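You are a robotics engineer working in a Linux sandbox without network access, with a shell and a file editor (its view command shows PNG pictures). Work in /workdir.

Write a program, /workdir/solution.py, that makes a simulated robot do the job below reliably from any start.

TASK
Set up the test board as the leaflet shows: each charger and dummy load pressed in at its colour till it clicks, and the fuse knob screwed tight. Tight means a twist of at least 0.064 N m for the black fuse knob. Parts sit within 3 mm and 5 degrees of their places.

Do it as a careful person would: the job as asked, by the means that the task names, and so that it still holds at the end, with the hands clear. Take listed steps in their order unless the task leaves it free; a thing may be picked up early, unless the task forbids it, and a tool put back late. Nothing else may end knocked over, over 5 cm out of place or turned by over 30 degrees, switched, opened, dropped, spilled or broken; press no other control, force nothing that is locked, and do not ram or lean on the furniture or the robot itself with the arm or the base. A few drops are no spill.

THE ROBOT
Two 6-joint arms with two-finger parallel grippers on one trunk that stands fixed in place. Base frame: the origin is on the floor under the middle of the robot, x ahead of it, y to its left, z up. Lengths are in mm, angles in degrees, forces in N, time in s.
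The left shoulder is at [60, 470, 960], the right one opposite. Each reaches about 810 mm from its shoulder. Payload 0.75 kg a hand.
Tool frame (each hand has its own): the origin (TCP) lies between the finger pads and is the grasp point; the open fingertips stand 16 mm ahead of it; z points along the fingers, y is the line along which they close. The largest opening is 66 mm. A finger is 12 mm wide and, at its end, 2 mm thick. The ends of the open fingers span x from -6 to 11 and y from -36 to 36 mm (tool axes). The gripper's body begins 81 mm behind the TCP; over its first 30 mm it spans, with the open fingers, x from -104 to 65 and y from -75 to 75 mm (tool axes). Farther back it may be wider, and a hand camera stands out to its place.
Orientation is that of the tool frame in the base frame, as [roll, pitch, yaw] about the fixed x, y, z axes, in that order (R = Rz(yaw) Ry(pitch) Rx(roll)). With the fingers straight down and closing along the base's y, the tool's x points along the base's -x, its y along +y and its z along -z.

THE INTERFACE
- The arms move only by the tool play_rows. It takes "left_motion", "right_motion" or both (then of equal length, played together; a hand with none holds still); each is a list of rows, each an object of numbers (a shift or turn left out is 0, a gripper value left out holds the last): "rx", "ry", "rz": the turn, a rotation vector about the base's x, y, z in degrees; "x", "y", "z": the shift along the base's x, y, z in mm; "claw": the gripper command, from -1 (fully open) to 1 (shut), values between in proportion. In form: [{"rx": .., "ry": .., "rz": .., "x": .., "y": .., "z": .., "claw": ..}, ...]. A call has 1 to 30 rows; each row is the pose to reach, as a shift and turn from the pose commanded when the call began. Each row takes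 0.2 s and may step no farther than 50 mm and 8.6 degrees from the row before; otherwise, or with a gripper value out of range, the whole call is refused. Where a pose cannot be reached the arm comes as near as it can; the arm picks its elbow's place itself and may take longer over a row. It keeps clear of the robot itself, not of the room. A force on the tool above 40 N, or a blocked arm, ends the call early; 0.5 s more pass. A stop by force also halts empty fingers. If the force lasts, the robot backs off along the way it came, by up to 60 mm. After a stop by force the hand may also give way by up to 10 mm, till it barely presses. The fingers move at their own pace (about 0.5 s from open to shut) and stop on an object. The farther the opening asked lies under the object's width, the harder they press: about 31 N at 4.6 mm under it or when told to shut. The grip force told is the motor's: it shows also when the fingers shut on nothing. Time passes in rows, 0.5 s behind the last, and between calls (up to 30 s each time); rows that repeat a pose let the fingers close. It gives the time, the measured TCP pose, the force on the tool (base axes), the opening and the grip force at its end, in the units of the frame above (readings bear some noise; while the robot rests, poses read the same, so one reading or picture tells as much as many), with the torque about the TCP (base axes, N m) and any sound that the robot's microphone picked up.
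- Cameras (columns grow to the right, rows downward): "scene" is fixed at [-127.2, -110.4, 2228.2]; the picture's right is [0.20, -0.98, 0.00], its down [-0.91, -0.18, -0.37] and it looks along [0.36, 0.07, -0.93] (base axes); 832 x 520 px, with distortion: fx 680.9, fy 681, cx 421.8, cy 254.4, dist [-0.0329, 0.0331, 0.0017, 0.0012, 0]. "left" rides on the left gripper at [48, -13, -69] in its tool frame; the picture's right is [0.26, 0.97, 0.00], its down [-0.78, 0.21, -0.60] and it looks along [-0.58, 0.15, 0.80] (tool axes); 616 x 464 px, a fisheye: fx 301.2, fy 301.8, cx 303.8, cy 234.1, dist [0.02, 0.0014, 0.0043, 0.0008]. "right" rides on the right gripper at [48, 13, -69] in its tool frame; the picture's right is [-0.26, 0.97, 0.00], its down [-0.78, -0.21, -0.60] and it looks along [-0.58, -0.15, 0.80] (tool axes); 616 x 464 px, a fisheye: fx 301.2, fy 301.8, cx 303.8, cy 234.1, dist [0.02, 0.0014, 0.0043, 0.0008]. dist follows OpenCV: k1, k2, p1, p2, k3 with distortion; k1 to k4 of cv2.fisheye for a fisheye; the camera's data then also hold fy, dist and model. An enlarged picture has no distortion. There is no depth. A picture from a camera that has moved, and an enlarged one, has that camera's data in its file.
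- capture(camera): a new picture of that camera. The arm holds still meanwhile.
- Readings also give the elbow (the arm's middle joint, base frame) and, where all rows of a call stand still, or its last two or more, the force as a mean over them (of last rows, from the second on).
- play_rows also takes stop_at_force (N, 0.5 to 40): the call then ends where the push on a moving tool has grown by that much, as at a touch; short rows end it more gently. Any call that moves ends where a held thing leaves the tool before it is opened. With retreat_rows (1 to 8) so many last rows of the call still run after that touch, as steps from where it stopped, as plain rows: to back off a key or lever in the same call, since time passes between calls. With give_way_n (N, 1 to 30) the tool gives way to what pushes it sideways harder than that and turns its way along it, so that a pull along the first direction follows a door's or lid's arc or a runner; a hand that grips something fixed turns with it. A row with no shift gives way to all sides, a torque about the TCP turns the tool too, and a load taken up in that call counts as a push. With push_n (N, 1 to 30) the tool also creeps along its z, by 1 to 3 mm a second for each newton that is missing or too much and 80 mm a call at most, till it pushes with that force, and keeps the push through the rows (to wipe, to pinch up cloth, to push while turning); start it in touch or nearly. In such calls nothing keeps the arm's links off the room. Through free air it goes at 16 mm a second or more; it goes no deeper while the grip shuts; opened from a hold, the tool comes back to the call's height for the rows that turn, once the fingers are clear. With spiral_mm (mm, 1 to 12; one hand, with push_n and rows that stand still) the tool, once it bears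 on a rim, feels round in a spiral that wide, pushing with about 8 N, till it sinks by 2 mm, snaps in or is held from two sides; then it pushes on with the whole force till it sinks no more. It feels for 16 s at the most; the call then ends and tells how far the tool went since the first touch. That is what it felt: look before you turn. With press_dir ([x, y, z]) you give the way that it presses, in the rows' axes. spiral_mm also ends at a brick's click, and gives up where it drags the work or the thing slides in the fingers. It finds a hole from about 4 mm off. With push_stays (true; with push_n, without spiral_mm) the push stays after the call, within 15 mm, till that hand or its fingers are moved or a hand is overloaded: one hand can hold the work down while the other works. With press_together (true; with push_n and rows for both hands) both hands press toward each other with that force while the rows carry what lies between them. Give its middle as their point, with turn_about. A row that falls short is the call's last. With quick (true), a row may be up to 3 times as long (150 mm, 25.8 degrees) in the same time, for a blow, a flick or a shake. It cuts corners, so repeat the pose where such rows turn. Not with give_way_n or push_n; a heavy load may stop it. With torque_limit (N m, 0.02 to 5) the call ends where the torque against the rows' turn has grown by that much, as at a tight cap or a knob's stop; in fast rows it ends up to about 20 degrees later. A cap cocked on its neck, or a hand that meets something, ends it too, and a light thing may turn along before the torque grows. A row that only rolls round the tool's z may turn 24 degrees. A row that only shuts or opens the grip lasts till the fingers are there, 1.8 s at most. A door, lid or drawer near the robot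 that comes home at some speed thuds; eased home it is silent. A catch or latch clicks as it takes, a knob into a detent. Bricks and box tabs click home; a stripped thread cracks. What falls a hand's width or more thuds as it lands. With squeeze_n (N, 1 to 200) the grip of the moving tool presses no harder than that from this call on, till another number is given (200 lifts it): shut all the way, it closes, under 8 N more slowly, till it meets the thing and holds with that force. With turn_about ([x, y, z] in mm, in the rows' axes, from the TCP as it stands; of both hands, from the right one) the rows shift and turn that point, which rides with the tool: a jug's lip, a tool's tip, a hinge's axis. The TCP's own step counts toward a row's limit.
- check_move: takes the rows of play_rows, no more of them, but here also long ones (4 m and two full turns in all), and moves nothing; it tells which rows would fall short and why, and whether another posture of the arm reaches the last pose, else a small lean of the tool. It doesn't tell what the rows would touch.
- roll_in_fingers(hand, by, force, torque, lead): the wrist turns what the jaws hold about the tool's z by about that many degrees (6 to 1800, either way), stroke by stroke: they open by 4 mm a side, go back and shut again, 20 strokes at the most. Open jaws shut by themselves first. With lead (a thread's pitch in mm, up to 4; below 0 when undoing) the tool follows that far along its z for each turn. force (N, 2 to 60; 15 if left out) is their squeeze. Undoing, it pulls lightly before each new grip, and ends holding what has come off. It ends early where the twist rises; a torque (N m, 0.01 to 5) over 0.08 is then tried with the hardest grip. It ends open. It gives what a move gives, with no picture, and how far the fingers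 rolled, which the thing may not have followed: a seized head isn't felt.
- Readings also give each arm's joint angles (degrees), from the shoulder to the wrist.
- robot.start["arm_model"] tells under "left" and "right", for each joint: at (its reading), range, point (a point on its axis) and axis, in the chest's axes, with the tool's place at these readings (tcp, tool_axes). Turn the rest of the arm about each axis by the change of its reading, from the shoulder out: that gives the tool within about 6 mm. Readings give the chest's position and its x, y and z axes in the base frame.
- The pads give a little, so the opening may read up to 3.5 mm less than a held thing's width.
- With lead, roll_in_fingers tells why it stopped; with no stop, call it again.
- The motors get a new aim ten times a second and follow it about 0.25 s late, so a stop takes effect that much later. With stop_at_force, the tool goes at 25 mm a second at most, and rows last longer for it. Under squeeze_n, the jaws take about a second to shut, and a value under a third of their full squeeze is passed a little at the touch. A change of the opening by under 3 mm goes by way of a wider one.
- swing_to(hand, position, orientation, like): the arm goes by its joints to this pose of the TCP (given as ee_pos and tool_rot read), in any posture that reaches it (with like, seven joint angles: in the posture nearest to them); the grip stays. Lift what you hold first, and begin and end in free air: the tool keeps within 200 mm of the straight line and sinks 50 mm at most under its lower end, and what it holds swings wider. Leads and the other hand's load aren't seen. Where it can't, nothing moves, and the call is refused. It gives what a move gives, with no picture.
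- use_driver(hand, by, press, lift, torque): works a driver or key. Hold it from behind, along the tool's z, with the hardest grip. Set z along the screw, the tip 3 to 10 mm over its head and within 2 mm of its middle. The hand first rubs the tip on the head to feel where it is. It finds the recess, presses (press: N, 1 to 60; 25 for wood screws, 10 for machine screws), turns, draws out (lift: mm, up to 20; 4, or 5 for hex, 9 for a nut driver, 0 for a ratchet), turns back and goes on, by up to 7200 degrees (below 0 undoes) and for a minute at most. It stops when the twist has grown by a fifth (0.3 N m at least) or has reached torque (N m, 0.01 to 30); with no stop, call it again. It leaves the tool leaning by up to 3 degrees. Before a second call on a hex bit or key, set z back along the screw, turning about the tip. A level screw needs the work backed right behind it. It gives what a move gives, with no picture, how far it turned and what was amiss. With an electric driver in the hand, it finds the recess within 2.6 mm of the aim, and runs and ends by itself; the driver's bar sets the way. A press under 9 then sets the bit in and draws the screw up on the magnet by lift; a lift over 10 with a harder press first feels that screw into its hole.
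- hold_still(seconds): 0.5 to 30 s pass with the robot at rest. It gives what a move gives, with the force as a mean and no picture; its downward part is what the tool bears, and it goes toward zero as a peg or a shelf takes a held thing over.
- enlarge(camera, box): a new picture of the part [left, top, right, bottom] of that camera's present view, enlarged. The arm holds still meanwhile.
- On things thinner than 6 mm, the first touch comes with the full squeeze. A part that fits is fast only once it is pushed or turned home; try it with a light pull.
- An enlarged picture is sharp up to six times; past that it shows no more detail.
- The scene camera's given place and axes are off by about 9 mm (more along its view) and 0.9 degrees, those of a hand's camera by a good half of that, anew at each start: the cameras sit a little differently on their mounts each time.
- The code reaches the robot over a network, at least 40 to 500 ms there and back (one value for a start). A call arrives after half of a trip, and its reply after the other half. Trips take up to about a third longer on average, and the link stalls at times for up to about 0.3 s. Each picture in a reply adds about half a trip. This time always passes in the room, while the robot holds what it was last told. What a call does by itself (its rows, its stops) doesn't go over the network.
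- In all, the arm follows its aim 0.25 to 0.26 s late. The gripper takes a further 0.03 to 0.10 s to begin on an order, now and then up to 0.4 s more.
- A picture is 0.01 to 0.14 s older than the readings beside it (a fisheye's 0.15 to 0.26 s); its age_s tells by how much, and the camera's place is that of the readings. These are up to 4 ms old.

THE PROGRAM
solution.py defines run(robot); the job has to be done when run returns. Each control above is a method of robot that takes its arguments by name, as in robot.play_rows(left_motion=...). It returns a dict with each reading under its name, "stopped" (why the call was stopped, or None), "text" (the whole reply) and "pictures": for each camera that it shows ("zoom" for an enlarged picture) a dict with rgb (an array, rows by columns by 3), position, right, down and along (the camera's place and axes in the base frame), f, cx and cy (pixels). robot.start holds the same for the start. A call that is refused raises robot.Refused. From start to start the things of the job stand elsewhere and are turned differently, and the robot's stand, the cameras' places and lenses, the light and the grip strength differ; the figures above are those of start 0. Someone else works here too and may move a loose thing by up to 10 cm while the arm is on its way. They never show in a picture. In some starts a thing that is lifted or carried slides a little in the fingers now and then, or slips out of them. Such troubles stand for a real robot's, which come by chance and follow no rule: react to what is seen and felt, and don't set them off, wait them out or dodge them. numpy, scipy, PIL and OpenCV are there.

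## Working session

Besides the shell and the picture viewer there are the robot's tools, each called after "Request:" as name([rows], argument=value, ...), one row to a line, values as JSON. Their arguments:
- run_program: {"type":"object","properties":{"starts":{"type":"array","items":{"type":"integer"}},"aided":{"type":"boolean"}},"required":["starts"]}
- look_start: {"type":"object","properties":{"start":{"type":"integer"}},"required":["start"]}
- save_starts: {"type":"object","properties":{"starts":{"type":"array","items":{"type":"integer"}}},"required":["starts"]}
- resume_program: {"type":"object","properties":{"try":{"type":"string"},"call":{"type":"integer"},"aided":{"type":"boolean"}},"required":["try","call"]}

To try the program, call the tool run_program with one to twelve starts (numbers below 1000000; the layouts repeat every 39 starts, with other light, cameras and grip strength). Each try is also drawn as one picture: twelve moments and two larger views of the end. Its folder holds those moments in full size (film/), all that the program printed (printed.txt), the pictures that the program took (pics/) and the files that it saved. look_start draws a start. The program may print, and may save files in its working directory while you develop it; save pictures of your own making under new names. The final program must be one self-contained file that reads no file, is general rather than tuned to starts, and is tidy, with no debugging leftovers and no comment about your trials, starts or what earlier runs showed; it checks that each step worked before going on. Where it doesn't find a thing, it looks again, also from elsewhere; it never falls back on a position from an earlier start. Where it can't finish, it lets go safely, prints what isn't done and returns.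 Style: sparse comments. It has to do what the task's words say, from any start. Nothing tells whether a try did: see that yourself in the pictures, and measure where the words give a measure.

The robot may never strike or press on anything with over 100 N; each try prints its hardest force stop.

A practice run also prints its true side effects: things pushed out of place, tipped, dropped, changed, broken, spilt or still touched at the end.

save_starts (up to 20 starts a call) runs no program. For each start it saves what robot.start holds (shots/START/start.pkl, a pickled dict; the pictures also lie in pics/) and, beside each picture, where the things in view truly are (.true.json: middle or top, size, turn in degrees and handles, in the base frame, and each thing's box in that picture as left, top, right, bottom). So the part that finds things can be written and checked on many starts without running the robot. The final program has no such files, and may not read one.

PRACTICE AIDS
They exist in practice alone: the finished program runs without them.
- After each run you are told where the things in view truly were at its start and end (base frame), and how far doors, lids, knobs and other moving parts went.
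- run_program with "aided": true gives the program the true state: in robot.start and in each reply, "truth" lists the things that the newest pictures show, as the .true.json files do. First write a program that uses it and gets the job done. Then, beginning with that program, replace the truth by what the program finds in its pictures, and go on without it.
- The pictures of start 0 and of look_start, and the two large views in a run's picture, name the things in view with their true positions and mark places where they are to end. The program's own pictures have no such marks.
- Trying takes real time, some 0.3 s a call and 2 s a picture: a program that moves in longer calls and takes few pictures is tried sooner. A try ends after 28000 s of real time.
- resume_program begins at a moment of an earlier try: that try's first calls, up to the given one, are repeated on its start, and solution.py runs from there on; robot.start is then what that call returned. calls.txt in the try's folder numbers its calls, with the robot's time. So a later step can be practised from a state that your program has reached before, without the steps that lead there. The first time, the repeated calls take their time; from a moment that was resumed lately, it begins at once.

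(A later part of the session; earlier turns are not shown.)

View /workdir/v/a.png

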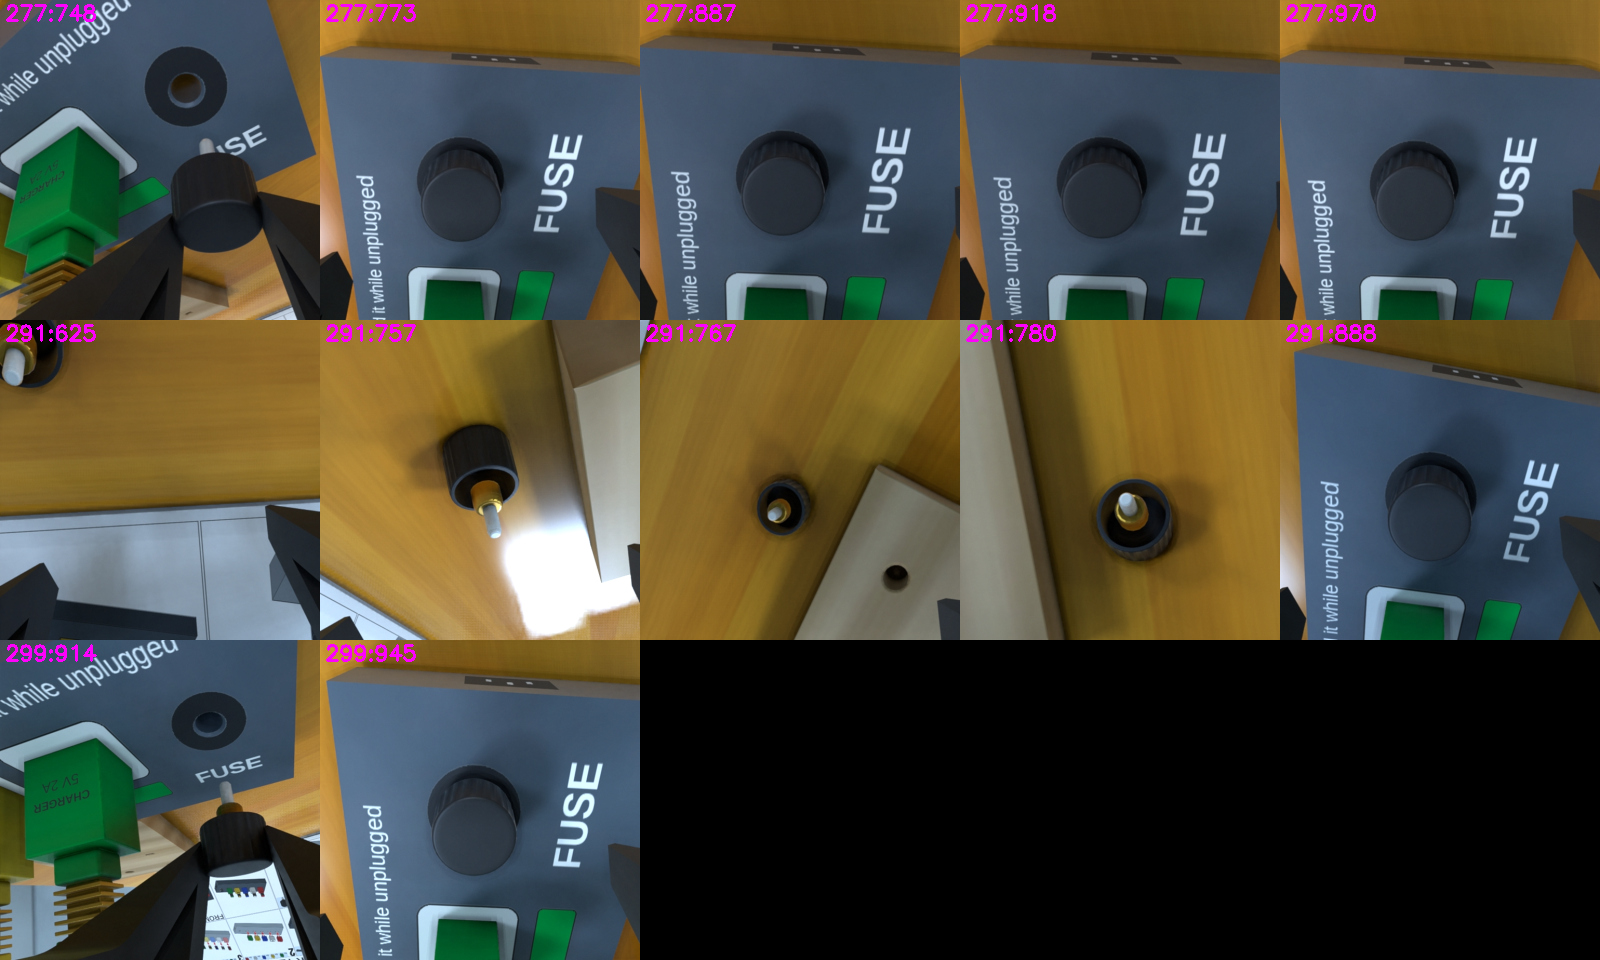

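```bash
cd /workdir/dev; cat src/b_view.py src/d_board.py src/e_parts.py; cat t50.py | head -40
```

```text
# ---------------------------------------------------------------- pictures and edge fitting

class View:
    """A picture with its camera; T takes camera coordinates to the base frame."""

    def __init__(self, picture, T=None, white=None):
        self.rgb = np.ascontiguousarray(picture["rgb"])
        self.size = np.array(self.rgb.shape[1::-1])
        self.f = np.array([picture["f"], picture.get("fy", picture["f"])], float)
        self.centre = np.array([picture["cx"], picture["cy"]], float)
        self.dist = None if picture.get("dist") is None else np.array(picture["dist"])
        self.fisheye = picture.get("model") == "fisheye"
        axes = np.array([picture["right"], picture["down"], picture["along"]]).T
        self.T = pose(picture["position"], Rotation.from_matrix(axes).as_matrix()) if T is None else T
        self.white, self.blurred, self.masks, self.ignored = white, {}, None, {}
        self.hidden = np.zeros(self.rgb.shape[:2], np.uint8)

    @property
    def eye(self):
        return self.T[:3, 3]

    def project(self, points):
        c = (np.asarray(points, float) - self.eye) @ self.T[:3, :3]
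        xy = c[..., :2] / np.maximum(c[..., 2:], 1.0)
        if self.dist is not None:
            k, r = self.dist, np.maximum(norm(xy), 1e-9)[..., None]
            if self.fisheye:
                t = np.arctan(r)
                xy = xy / r * t * (1 + k[0] * t ** 2 + k[1] * t ** 4 + k[2] * t ** 6 + k[3] * t ** 8)
            else:
                r = np.minimum(r, 1.2)
                xy = xy * (1 + k[0] * r ** 2 + k[1] * r ** 4 + 2 * (xy @ k[[3, 2]])[..., None]) + r ** 2 * k[[3, 2]]
        return xy * self.f + self.centre

    def ray(self, pixel):
        """The direction of a pixel of an enlarged picture."""
        return unit(self.T[:3, :3] @ np.append((np.asarray(pixel) - self.centre) / self.f, 1))

    def on_level(self, pixel, z):
        ray = self.ray(pixel)
        return self.eye + ray * (z - self.eye[2]) / ray[2]

    def scale(self, point):
        """Pixels per millimetre at a point."""
        return self.f[0] / max((point - self.eye) @ self.T[:3, 2], 10)

    @property
    def bench_scale(self):
        return self.scale(self.on_level(self.size / 2, TABLE))

    def inside(self, pixels, margin=2):
        return np.all((pixels >= margin) & (pixels <= self.size - 1 - margin), axis=-1)

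    def image(self, sigma):
        if sigma not in self.blurred:
            self.blurred[sigma] = cv2.GaussianBlur(self.rgb.astype(np.float32), (0, 0), sigma)
        return self.blurred[sigma]

    def material(self, name):
        if self.masks is None:
            self.masks = colour_maps(self.image(1.0), self.white)
        return self.masks[name]

    def stencil(self, name):
        """The same view, showing nothing but one material."""
        other = copy.copy(self)
        other.rgb, other.blurred = np.dstack([cv2.medianBlur(self.material(name) * np.uint8(100), 3)] * 3), {}
        return other

    def unhidden(self):
        other = copy.copy(self)
        other.hidden = np.zeros_like(self.hidden)
        return other

    def outline(self, points):
        return cv2.convexHull(np.clip(self.project(points), -3e4, 3e4).astype(np.float32))[:, 0]

    def mask(self, points):
        """The pixels covered by the convex hull of the points."""
        out, points = np.zeros_like(self.hidden), points[(points - self.eye) @ self.T[:3, 2] > 4]
        if len(points) > 2:
            cv2.fillConvexPoly(out, np.round(self.outline(points) * 8).astype(np.int32), 1, shift=3)
        return out

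    def hide(self, points, grow=3):
        self.hidden = self.hidden | cv2.dilate(self.mask(points), disc(grow))

    def free(self, pixels):
        index = np.clip(np.round(pixels).astype(int), 0, self.size - 1)
        return self.inside(pixels) & (self.hidden[index[..., 1], index[..., 0]] == 0)


def disc(radius):
    steps = np.arange(-int(radius), int(radius) + 1)
    return (np.hypot(*np.meshgrid(steps, steps)) <= radius + 0.45).astype(np.uint8)


def sample(image, pixels):
    pixels = np.asarray(pixels, np.float32)
    return cv2.remap(image, pixels[..., 0], pixels[..., 1], cv2.INTER_LINEAR, borderMode=cv2.BORDER_REPLICATE)


# An edge is an array of rows: point, tangent, sense, group. Seen from outside, the sense is
# +1 where the left of the tangent is brighter, -1 where it is darker, and 0 where either may be.

def edge(points, tangents, sense=0, group=0):
    points = np.asarray(points, float)
    rest = np.broadcast_to([sense, group], (len(points), 2))
    return np.hstack([points, unit(np.broadcast_to(tangents, points.shape).astype(float)), rest])


def line(a, b, step, sense=0, group=0):
    a, b = np.array(a, float), np.array(b, float)
    n = max(2, int(norm(b - a) / step))
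    return edge(a + (np.arange(n)[:, None] + 0.5) / n * (b - a), b - a, sense, group)


def circle(centre, radius, n, sense=0, group=0):
    t = np.arange(n) * 2 * np.pi / n
    out = np.stack([np.cos(t), np.sin(t), 0 * t], 1)
    return edge(np.array(centre) + radius * out, np.cross(Z, out), sense, group)


def rectangle(centre, half, corner, step, sense=0, group=0):
    ends = np.array(centre) + np.array([(-1, -1, 0), (1, -1, 0), (1, 1, 0), (-1, 1, 0)]) * (*half, 0)
    return np.vstack([line(a + unit(b - a) * corner, b - unit(b - a) * corner, step, sense, group)
                      for a, b in zip(ends, np.roll(ends, -1, 0))])


def measure(view, edges, T, reach):
    """Looks across each edge point for the nearest strong step in the picture."""
    points = apply(T, edges[:, :3])
    pixels = view.project(points)
    along = view.project(points + 0.1 * edges[:, 3:6] @ T[:3, :3].T) - pixels
    normals = unit(along)[:, ::-1] * (1, -1)
    seen = view.free(pixels) & (norm(along) > 1e-3) & ((points - view.eye) @ view.T[:3, 2] > 10)
    edges, pixels, normals, along = edges[seen], pixels[seen], normals[seen], unit(along[seen])
    if len(edges) < 3:
        return edges[:0], pixels[:0], normals[:0], np.zeros(0)
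    offsets = np.arange(-np.ceil(reach) - 2, np.ceil(reach) + 3)
    across = pixels[:, None] + offsets[:, None] * normals[:, None]
    image = view.image(0.8 if reach < 6 else 1.5)
    profile = sum(sample(image, across + k * along[:, None]) for k in (-1.5, 0, 1.5)) / 3
    step = (profile[:, 2:] - profile[:, :-2]) / 2
    size = norm(step)
    size = np.where(edges[:, 6:7] * step.sum(2) < 0, 0, size) * view.free(across[:, 1:-1])
    offsets = offsets[1:-1]
    peaks = (size[:, 1:-1] >= size[:, :-2]) & (size[:, 1:-1] > size[:, 2:])
    merit = peaks * np.sqrt(size[:, 1:-1]) * np.exp(-0.5 * (offsets[1:-1] / reach) ** 2)
    i, k = np.arange(len(edges)), merit.argmax(1) + 1
    before, top, after = size[i, k - 1], size[i, k], size[i, k + 1]
    offset = offsets[k] + np.clip(0.5 * (before - after) / np.minimum(before - 2 * top + after, -1e-6), -1, 1)
    strength = np.where(merit.max(1) > 0, top, 0)
    return edges, pixels + offset[:, None] * normals, normals, strength


class Fit:
    """A pose found in pictures, with the share of edge points that agree with it."""

    def __init__(self, T, hits):
        self.T, self.hits = T, hits
        self.count = int(hits.sum())
        self.share = self.count / max(len(hits), 1)

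    def merit(self):
        return self.count * self.share

    def support(self):
        return 1.5 * self.count - 0.5 * len(self.hits)


def fit_edges(views, model, T, reaches=(12, 8, 5, 3, 2, 2), sigma=(20, 20, 20, 10, 10, 10), prior=None, axes=np.eye(3)):
    """Moves the model's pose till its edges lie on those of the pictures.

    model(eye) gives the edges seen from a point of the model's frame. sigma tells how far the pose
    may differ from the prior, as shifts along and turns about the given axes."""
    prior = T if prior is None else prior
    basis = np.kron(np.eye(2), axes.T) / np.array(sigma, float)[:, None]
    for reach in reaches:
        found = [measure(v, model(apply(inv(T), v.eye)), T, reach) for v in views]
        strength = np.concatenate([m[3] for m in found])
        trust = np.clip((strength - 0.8) / 3, 0, 1)
        if len(trust) < 6:
            return Fit(T, np.zeros(1, bool))
        for width in (1.2, 0.8, 0.6):
            J, miss = [], []
            for view, (edges, targets, normals, _) in zip(views, found):
                points = apply(T, edges[:, :3])
                pixels = view.project(points)
                slope = np.stack([((view.project(points + 0.05 * a) - pixels) * normals).sum(1) for a in np.eye(3)], 1) / 0.05
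                J.append(np.hstack([slope, np.radians(np.cross(points - T[:3, 3], slope))]))
                miss.append(((targets - pixels) * normals).sum(1))
            J, miss = np.vstack(J), np.concatenate(miss)
            weight = trust * np.clip(1 - (miss / (width * reach + 0.4)) ** 2, 0, 1) ** 2 / (0.7 + 0.3 * reach) ** 2
            back = np.r_[prior[:3, 3] - T[:3, 3], rotvec(prior[:3, :3] @ T[:3, :3].T)]
            H = J.T @ (J * weight[:, None]) + basis.T @ basis
            step = np.linalg.solve(H, J.T @ (weight * miss) + basis.T @ basis @ back)
            T = pose(T[:3, 3] + step[:3], rot(step[3:]) @ T[:3, :3])
    return Fit(T, (np.abs(miss - J @ step) < 1.3) & (trust > 0.15))


# ---------------------------------------------------------------- colours

def tints(rgb):
    """Warmth, coolness and lightness as logarithms, so that shade changes only the last."""
    logs = np.log(rgb + 3.0)
    return np.stack([logs[..., 0] - logs[..., 1], logs[..., 2] - logs[..., 1], logs[..., 1]], -1)


def guess_white(rgb):
    """How white would look in a picture, judged from the wood of the bench."""
    t = tints(rgb.reshape(-1, 3))
    wood = t[(t[:, 0] > 0.15) & (t[:, 0] < 0.6) & (t[:, 1] < -0.7) & (t[:, 2] > 3.3)]
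    warm, _, light = np.median(wood, 0) if len(wood) > 1500 else (0.3, 0, 4.4)
    return np.array([warm - 0.45, 0.12, light + 0.55])


def colour_maps(rgb, white):
    """Masks of the materials on the bench."""
    warm, cool, light = np.moveaxis(tints(rgb) - (guess_white(rgb) if white is None else white), -1, 0)
    neutral = (np.abs(warm) < 0.3) & (cool > -0.16) & (cool < 0.35)
    return {"red": (warm > 0.8) & (cool > -0.6),
            "green": (warm < -0.12) & (cool < -0.25),
            "blue": (warm < 0.5) & (cool > np.where(warm < -0.25, 0.3, 0.4)),
            "yellow": (warm < 0.32) & (warm > -0.05) & (cool < -0.72),
            "white": neutral & (light > np.where(cool - warm < 0.16, -1.05, -0.4)),
            "grey": neutral & (cool - warm >= 0.16) & (light > -1.5) & (light <= -0.4),
            "black": (light < -1.15) & (np.abs(warm) < 0.35) & (cool > -0.4) & (cool < 0.4),
            "bench": (warm >= 0.32) & (warm < 0.8) & (cool < -0.72),
            "block": (warm > 0.1) & (warm < 0.4) & (cool > -0.55) & (cool < -0.16) & (light > -1.3)}


class TopView:
    """A view laid flat on a level, as a grid over the base frame's x (rows) and y (columns)."""

    def __init__(self, view, z, low, high, cell):
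        self.low, self.cell = np.array(low, float), cell
        x, y = np.meshgrid(*(np.arange(a, b, cell) for a, b in zip(low, high)), indexing="ij")
        self.points = np.stack([x, y, 0 * x + z], -1)
        pixels = view.project(self.points)
        self.seen = view.free(pixels) & ((self.points - view.eye) @ view.T[:3, 2] > 10)
        self.rgb = sample(view.image(0.6), pixels)
        self.maps = {name: m & self.seen for name, m in colour_maps(self.rgb, view.white).items()}

    def matches(self, paint, radius, yaws, keep):
        """The best places (x, y, yaw) for a flat pattern; paint(x, y) gives each material's weights."""
        n = int(radius / self.cell)
        x, y = np.meshgrid(*[np.arange(-n, n + 1) * self.cell] * 2, indexing="ij")
        scores = []
        for c, s in zip(np.cos(np.radians(yaws)), np.sin(np.radians(yaws))):
            pattern = paint(c * x + s * y, c * y - s * x)
            scores.append(sum(cv2.filter2D(self.maps[name].astype(np.float32), -1, weights.astype(np.float32),
                                           borderType=cv2.BORDER_CONSTANT) for name, weights in pattern.items()))
        scores, found = np.array(scores), []
        for _ in range(keep):
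            k, i, j = np.unravel_index(scores.argmax(), scores.shape)
            found.append((np.r_[self.points[i, j, :2], yaws[k]], scores[k, i, j]))
            m = int(25 / self.cell)
            scores[np.abs(wrap(yaws - yaws[k])) < 15, max(i - m, 0):i + m, max(j - m, 0):j + m] = -1
        return found


# ---------------------------------------------------------------- the board

BOARD_HALF, BOARD_TOP = np.array([189.8, 55.0]), TABLE + 45
SOCKETS = {colour: np.array([-150.0 + 60 * i, 10, 0]) for i, colour in enumerate(COLOURS)}
FUSE = np.array([153.0, 10, 0])
BOARD_BOX = corners((*-BOARD_HALF, -45), (*BOARD_HALF, 0))
BOARD_EDGES = np.vstack(
    [rectangle((0, 0, 0), BOARD_HALF, 3, 6), circle(FUSE - 0.1, 15.8, 30, -1) * (1, 1, 0, 1, 1, 1, 1, 1)]
    + [part for s in SOCKETS.values() for part in (
        rectangle(s - 0.11 * Y, (24.26, 20.3), 6, 3, 1), rectangle(s - 36.13 * Y, (24.49, 7.5), 2.5, 3),
        circle(s - 9.5 * X, 3.15, 10, -1), circle(s + 9.5 * X, 3.15, 10, -1))])


def board_pose(place):
    place = np.asarray(place, float)
    T = np.zeros(place.shape[:-1] + (4, 4))
    T[..., :3, :3], T[..., :2, 3], T[..., 2:, 3] = spin(2, place[..., 2]), place[..., :2], (BOARD_TOP, 1)
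    return T


def place_of(T):
    return np.r_[T[:2, 3], heading(T[:3, 0])]


def paint_board(x, y):
    pattern = {c: (np.abs(x - s[0]) < 24) & (np.abs(y + 26) < 7.5) for c, s in SOCKETS.items()}
    pattern["white"] = pattern["white"] | np.any([(np.abs(x - s[0]) < 24) & (np.abs(y - 10) < 20) for s in SOCKETS.values()], 0)
    pattern["grey"] = (np.abs(x) < BOARD_HALF[0]) & (np.abs(y) < BOARD_HALF[1]) & ~np.any(list(pattern.values()), 0)
    return {name: m / m.sum() * (0.25 if name in ("white", "grey") else 0.125) for name, m in pattern.items()}


def fit_board(view, T, rough=False, **options):
    reaches = (30, 20, 12, 8, 5, 3, 2, 2) if rough else (8, 5, 3, 2, 2)
    return fit_edges([view], lambda eye: BOARD_EDGES, T, reaches, **options)


def white_of(view, T):
    """How white looks in a view, taken from the plates of the sockets."""
    pixels = view.project(apply(T, np.vstack([rectangle(s, (21, 17), 3, 6)[:, :3] for s in SOCKETS.values()])))
    return np.median(tints(sample(view.image(1.0), pixels[view.free(pixels)][None])[0]), 0)


def search_board(view, near=None, **options):
    """The best fit of the board anywhere on the bench, or around a place where it should be."""
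    if near is None:
        top, yaws = TopView(view, BOARD_TOP, (100, -500), (950, 600), 4.0), np.arange(0, 360, 4.0)
    else:
        top, yaws = TopView(view, BOARD_TOP, near[:2] - 320, near[:2] + 320, 4.0), near[2] + np.arange(-42, 43, 3.0)
    fits = [fit_board(view, board_pose(place), True, **options) for place, _ in top.matches(paint_board, 200, yaws, 3)]
    return max(fits, key=Fit.merit)


def calibrate(arms, sightings, place):
    """Fits the arms' errors to sightings (view, board in the camera's frame); returns the board's place."""
    def misses(x):
        B, out = board_pose(place + x[:3]), [x[:3] / (20, 20, 1.2)]
        for arm, own in zip(arms, x[3:].reshape(-1, 14)):
            out.append(own / (2, 0.5, 0.5, 3, 3, 3, 5, 5, 5, 0.4, 0.4, 0.4, 0.6, 0.6))
            arm.offset, arm.mount = own[:6], pose(own[6:9], rot(own[9:12]))
            arm.stand = turned(np.eye(4), np.r_[own[12:], 0], shoulder(arm.side))
        for view, seen in sightings:
            found = view.arm.tool_at(view.q) @ view.told @ view.arm.mount @ seen
            out.append(np.r_[(found[:3, 3] - B[:3, 3]) / 0.3, rotvec(found[:3, :3] @ B[:3, :3].T) / 0.1])
        return np.concatenate(out)
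    best = least_squares(misses, np.zeros(3 + 14 * len(arms)), loss="soft_l1", f_scale=2.0).x
    misses(best)
    return place + best[:3]

# ---------------------------------------------------------------- the parts

OUTLINE, CREASE, STEM, PORT, FIN = range(5)


def with_sense(edges, eye, middle):
    """Marks on which side of each edge the middle of its solid lies."""
    edges[:, 6] = np.sign((np.cross(eye - edges[:, :3], edges[:, 3:6]) * (middle - edges[:, :3])).sum(1))
    return edges


def box_edges(eye, low, high, radius, step):
    """The edges of a rounded box that show from the eye."""
    middle, half = (np.array(high) + low) / 2, (np.array(high) - low) / 2
    found = [np.zeros((0, 8))]
    for k, a, b in itertools.product(range(3), (-1, 1), (-1, 1)):
        along, u, v = np.eye(3)[[k, k - 2, k - 1]] * [[1], [a], [b]]
        centre = middle + (u + v) * (half - radius)
        sight = eye - centre
        showing = [sight @ face > radius for face in (u, v)]
        if any(showing):
            out = unit(u + v if all(showing) else u * (sight @ v) - v * (sight @ u))
            centre = centre + radius * out * np.sign(out @ (u + v))
            reach = along * (half[k] - radius - 0.5)
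            found.append(line(centre - reach, centre + reach, step, 0, CREASE if all(showing) else OUTLINE))
    return with_sense(np.vstack(found), eye, middle)


def rod_edges(eye, foot, radius, length, step):
    """The two sides of an upright rod, and those parts of its rims that show from the eye."""
    side = unit(np.cross(Z, eye - foot))
    lean = min(radius / max(norm((eye - foot)[:2]), 1e-3), 1)
    found = [line(p + Z * 0.5, p + Z * (length - 0.5), step) for p in
             foot + radius * (np.outer((-1, 1), side) * np.sqrt(1 - lean ** 2) + np.cross(side, Z) * lean) if lean < 0.9]
    for end, facing in ((foot, eye[2] < foot[2]), (foot + Z * length, eye[2] > foot[2] + length)):
        rim = circle(end, radius, int(6.3 * radius / step))
        near = ((eye - rim[:, :3]) * (rim[:, :3] - end)).sum(1) > 0
        rim[:, 7] = np.where(near & facing, CREASE, OUTLINE)
        found.append(rim[facing | near])
    return with_sense(np.vstack(found), eye, foot + Z * length / 2)


def behind_box(eye, points, low, high):
    rays = points - eye
    ends = (np.array([low, high])[:, None] - eye) / np.where(np.abs(rays) < 1e-9, 1e-9, rays)
    enter, leave = ends.min(0).max(1), ends.max(0).min(1)
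    return (enter < leave) & (enter < 1) & (leave > 0)


class Kind:
    """The shape of a part. Its frame lies in the middle of the face that seats, with z up and x along the wider side."""

    def __init__(self, name, half, height, stem_half, stem):
        self.name, self.half, self.height, self.stem = name, np.array(half, float), height, stem
        self.low, self.high = np.r_[-self.half, 0], np.r_[self.half, height]
        self.middle, self.tip = Z * height / 2, -Z * stem
        self.body = corners(self.low, self.high)
        if name == "knob":
            self.body = np.vstack([circle(Z * z, half[0], 16)[:, :3] for z in (0, height)])
        self.areas = {"charger": (450, 6000), "load": (130, 1500), "knob": (250, 1400)}[name]
        self.stem_box = corners((-stem_half[0], -stem_half[1], -stem), (*stem_half, 0))
        self.hull = np.vstack([self.body, self.stem_box])
        self.shell = np.vstack([shell(self.low, self.high, 9), shell(*self.stem_box[[0, -1]], 9)])

    def rests(self, level, holes, leaning):
        """The ways of resting on a level, each as (how likely it is, its poses)."""
        upright, lying = [0] if self.name == "knob" else range(0, 180, 15), range(0, 360, 15)
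        ways = [(0, rot(X * 90), lying), (-0.04, rot(X * 180), upright), (0.04 if self.name == "knob" else -0.04, np.eye(3), upright)]
        ways += [(-0.01, rot(Y * 90), lying)] * (self.name != "knob") + [(-0.1, rot(X * tilt), lying) for tilt in (58, 74, 115) if leaning]
        ways = [(odds - 0.05 * holes, -(self.hull @ R[2]).min(), R, yaws) for odds, R, yaws in ways] + [(0.06, 0, np.eye(3), upright)] * holes
        return [(odds, [pose(Z * (level + rise), spin(2, yaw) @ R) for yaw in yaws]) for odds, rise, R, yaws in ways]

    def fins(self, eye):
        """The rims of a load's cooling fins, which are brighter than the gaps between them."""
        rims = np.vstack([rectangle(Z * (z + 0.7 * up), self.half, 1.5, 3.0, -up, FIN) for z in range(15, 32, 4) for up in (-1, 1)][1:])
        sight = unit(eye - rims[:, :3])
        return rims[((sight * np.cross(rims[:, 3:6], Z)).sum(1) > 0.3) & (rims[:, 6] * sight[:, 2] > -0.35)]

    def edges(self, eye, stem=True):
        if self.name == "knob":
            body = rod_edges(eye, Z * 0.3, 12.9, self.height - 0.6, 1.5)
            extra = [rod_edges(eye, -8 * Z, 5, 8, 1.5), rod_edges(eye, self.tip, 2.5, self.stem - 8, 1.5)]
        elif self.name == "load":
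            body = np.vstack([box_edges(eye, self.low, (*self.half, 12), 1.2, 1.0), box_edges(eye, (*-self.half, 34), self.high, 1.0, 1.0)])
            body = body[(body[:, 7] == OUTLINE) & ~behind_box(eye, body[:, :3], self.low + (0.5, 0.5, 13), self.high - 0.5)]
            body = np.vstack([body, self.fins(eye)])
            extra = [box_edges(eye, *self.stem_box[[0, -1]], 0.3, 1.2)]
        else:
            body = box_edges(eye, self.low, self.high, 0.3, 2.0)
            extra = [rod_edges(eye, X * x + self.tip, 2, self.stem, 1.8) for x in (-9.5, 9.5)]
            if eye[2] > self.height + 10:
                body = np.vstack([body, rectangle(Z * self.height, (6.6, 3.6), 2.5, 1.0, 0, PORT)])
        if not stem:
            return body
        extra = np.vstack(extra)
        extra[:, 7] = STEM
        return np.vstack([body, extra[~behind_box(eye, extra[:, :3], self.low - 0.3, self.high)]])

    def plain_edges(self, eye, stem):
        """The edges as they show against any background."""
        edges = self.edges(eye, stem)
        edges[:, 6] *= edges[:, 7] == FIN
        return edges


CHARGER = Kind("charger", (18, 12), 44.0, (11.5, 2), 19.0)
LOAD = Kind("load", (11, 7), 38.0, (4.15, 1.25), 6.5)
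KNOB = Kind("knob", (13, 13), 18.0, (3.5, 3.5), 19.0)


def painted(view, kind, T, origin, size, k):
    """The coloured surface of a part, drawn k times as large as in the view."""
    canvas = np.zeros((size, size), np.uint8)
    layers = [(kind.body, 1)]
    if kind is LOAD:
        layers = [(corners((*-kind.half, a), (*kind.half, b)), ink) for a, b, ink in ((0, 12, 1), (14, 34, 0), (34, 38, 1))]
        layers = layers if apply(inv(T), view.eye)[2] > 20 else layers[::-1]
    for points, ink in layers:
        cv2.fillConvexPoly(canvas, np.round((view.outline(apply(T, points)) - origin) * k * 8).astype(np.int32), ink, shift=3)
    return canvas


def align(view, part, guesses, span, level=True):
    """Slides each guessed pose over the patch of the part's colour; returns (score, pose), best first."""
    kind, found = part.kind, []
    anchor = apply(guesses[0], kind.middle)
    k, half = 1.3 / view.scale(anchor), int(1.3 * norm(kind.high - kind.middle)) + 10
    corner = view.project(anchor) - (half + int(1.3 * span)) / k
    evidence = np.where(view.material(part.colour), 1, view.ignored.get(part.colour, 0) * part.astray - 1).astype(np.float32) * (view.hidden == 0)
    window = cv2.warpAffine(cv2.GaussianBlur(evidence, (0, 0), max(0.5 / k, 0.3)), np.c_[k * np.eye(2), -k * corner],
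                            (2 * (half + int(1.3 * span)),) * 2)
    for T in guesses:
        middle = apply(T, kind.middle)
        inner = painted(view, kind, T, view.project(middle) - half / k, 2 * half, k)
        ring = cv2.dilate(inner, np.ones((9, 9), np.uint8)) - inner
        template = inner / max(inner.sum(), 1) * 0.6 - ring / max(ring.sum(), 1) * 0.4
        _, score, _, best = cv2.minMaxLoc(cv2.matchTemplate(window, template.astype(np.float32), cv2.TM_CCORR))
        ray = view.ray(corner + (np.array(best) + half) / k)
        normal = Z if level else ray
        found.append((score, shifted(T, view.eye + ray * ((middle - view.eye) @ normal) / (ray @ normal) - middle)))
    return sorted(found, key=lambda item: -item[0])


def fit_part(view, part, T, stem=True, **options):
    """Fits a part's outline to the patch of its colour, then all its edges to the picture."""
    def outline(eye):
        edges = part.kind.edges(eye, False)
        return edges[edges[:, 7] == OUTLINE]

    def everything(eye):
        return part.kind.plain_edges(eye, stem)
    options.setdefault("prior", T)
    reaches = [r for r in (26, 17, 11, 7) if r < 2.5 * view.scale(T[:3, 3])]
    snug = fit_edges([view.stencil(part.colour)], outline, T, reaches + [5], **options).T
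    return max(fit_edges([view], everything, snug, reaches[-2:] + [5, 3, 2, 2], **options),
               fit_edges([view], everything, T, reaches + [5, 3, 2, 2], **options), key=Fit.merit)


def fit_resting(view, part, guesses, sunk, flat, leaning):
    """The best fit of a resting part, either way round; flat and leaning tell how far it may be from the guesses."""
    kind = part.kind

    def fit(T, sunk):
        found = fit_part(view, part, T, not sunk, sigma=flat if np.abs(T[2, :3]).max() > 0.99 else leaning)
        found.sunk, found.tint = sunk, align(view, part, [found.T], 2)[0][0]
        return found
    best = other = first = max((fit(T, sunk) for T in guesses), key=Fit.merit)
    lying = abs(first.T[2, 2]) < 0.15
    for _ in range(2 if lying else int(part.astray and first.T[2, 2] > 0.9)):
        middle = apply(other.T, kind.middle)
        twin, ray = turned(other.T, (Z if lying else Y) * 180, middle), middle - view.eye
        drop = apply(other.T, kind.body if sunk else kind.hull)[:, 2].min() - apply(twin, kind.hull)[:, 2].min()
        other = fit(shifted(twin, ray / ray[2] * drop), False)
        best = max(best, other, key=lambda found: found.support() / len(first.hits) + found.tint)
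    return best


def fit_held(view, part, tool, held):
    """The pose of a part between the fingers: as it was taken, unless it has plainly slid or swung about their closing line."""
    view = view.unhidden()
    T, pad, y = tool @ held, apply(tool, PAD), tool[:3, 1]
    options = dict(axes=tool[:3, :3], prior=T)
    still = fit_part(view, part, T, sigma=(1, 0.7, 1, 0.5, 0.8, 0.5), **options)
    if still.share > 0.82 and gap(still.T, T)[1] < 3:
        return still
    ranked = align(view, part, [shifted(turned(T, y * swing, pad), tool[:3, 2] * slide)
                                for swing in (0, -8, 8, -16, 16, -26, 26) for slide in (0, -4, 4)], 10, False)
    moved = max((fit_part(view, part, guess, sigma=(6, 1.5, 6, 0.6, 12, 0.6), **options)
                 for guess in [still.T] + [guess for _, guess in ranked[:4]]), key=Fit.support)
    return moved if moved.support() > still.support() + (0.06 + gap(moved.T, still.T)[1] / 130) * len(still.hits) else still


def recognise(view, part, pixel, levels):
    """The best (score, fit) for a part that shows around a pixel and rests on one of the levels."""
    kind, ways = part.kind, []
    close = view.scale(view.on_level(pixel, TABLE)) > 1.6
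    for level, holes in levels:
        for odds, guesses in kind.rests(level, holes, close):
            middles = [apply(T, kind.middle) for T in guesses]
            spot = view.on_level(pixel, middles[0][2])
            score, T = align(view, part, [shifted(T, spot - m) for T, m in zip(guesses, middles)], 16)[0]
            ways.append((score + odds, odds, T, abs(T[2, 3] - level) < 1))
    ways.sort(key=lambda way: -way[0])
    found = [(0, None)]
    for score, odds, T, sunk in ways[:5 if close else 1]:
        if score > max(ways[0][0] - 0.22, 0.3):
            fit = fit_resting(view, part, [T], sunk, (10, 10, 0.7, 1, 1, 15), (10, 10, 4, 6, 6, 15))
            found.append((fit.share + fit.tint + odds, fit))
    return max(found, key=lambda item: item[0])


class Part:
    """A thing to be mounted; T is where it was last seen, and seat where it belongs on the board.

    One that is astray may lie anywhere, even on the board or on the leaflet."""

    def __init__(self, kind, colour):
        self.kind, self.colour, self.name = kind, colour, colour + " " + kind.name
        self.seat = pose(FUSE if kind is KNOB else SOCKETS[colour] + Z * CHARGER.height * (kind is LOAD))
        self.T, self.leads, self.failures = None, [], 0
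        self.sure = self.sunk = self.held = self.done = self.astray = False
exec(open('/workdir/dev/lib.py').read())
def trace(*a): print(*a)
src=open('/workdir/dev/x_trace.py').read()
import zlib,io,sys
exec(src[src.index('def load_job'):src.index('_adv=')])
def run_views(d):
    V=pickle.load(open(d+'/views.pkl','rb')); files=sorted(glob.glob(d+'/pics/*_zoom.png'),key=lambda f:int(f.split('/')[-1].split('_')[0]))
    out=[]
    for v,f in zip(V,files):
        T=v['T']; w=View(dict(rgb=cv2.imread(f)[...,::-1],f=v['f'][0],cx=v['centre'][0],cy=v['centre'][1],right=T[:3,0],down=T[:3,1],along=T[:3,2],position=T[:3,3]),white=v['white']); w.info=v; out.append(w)
    return out
if __name__=='__main__' and sys.argv[0].endswith('t50.py'):
    V=run_views('/workdir/runs/030_start82'); ims=[]
    for t in (714,749,782,788):
        v=min(V,key=lambda v:abs(v.info['t']-t)); i=v.info
        print(i['t'],i['width'],i['held'][:3,3],i['held'][:3,2])
        im=draw(v,LOAD.edges,i['tool']@i['held'])
        ims.append(im)
    sheet(ims,2,size=(616,616))
```

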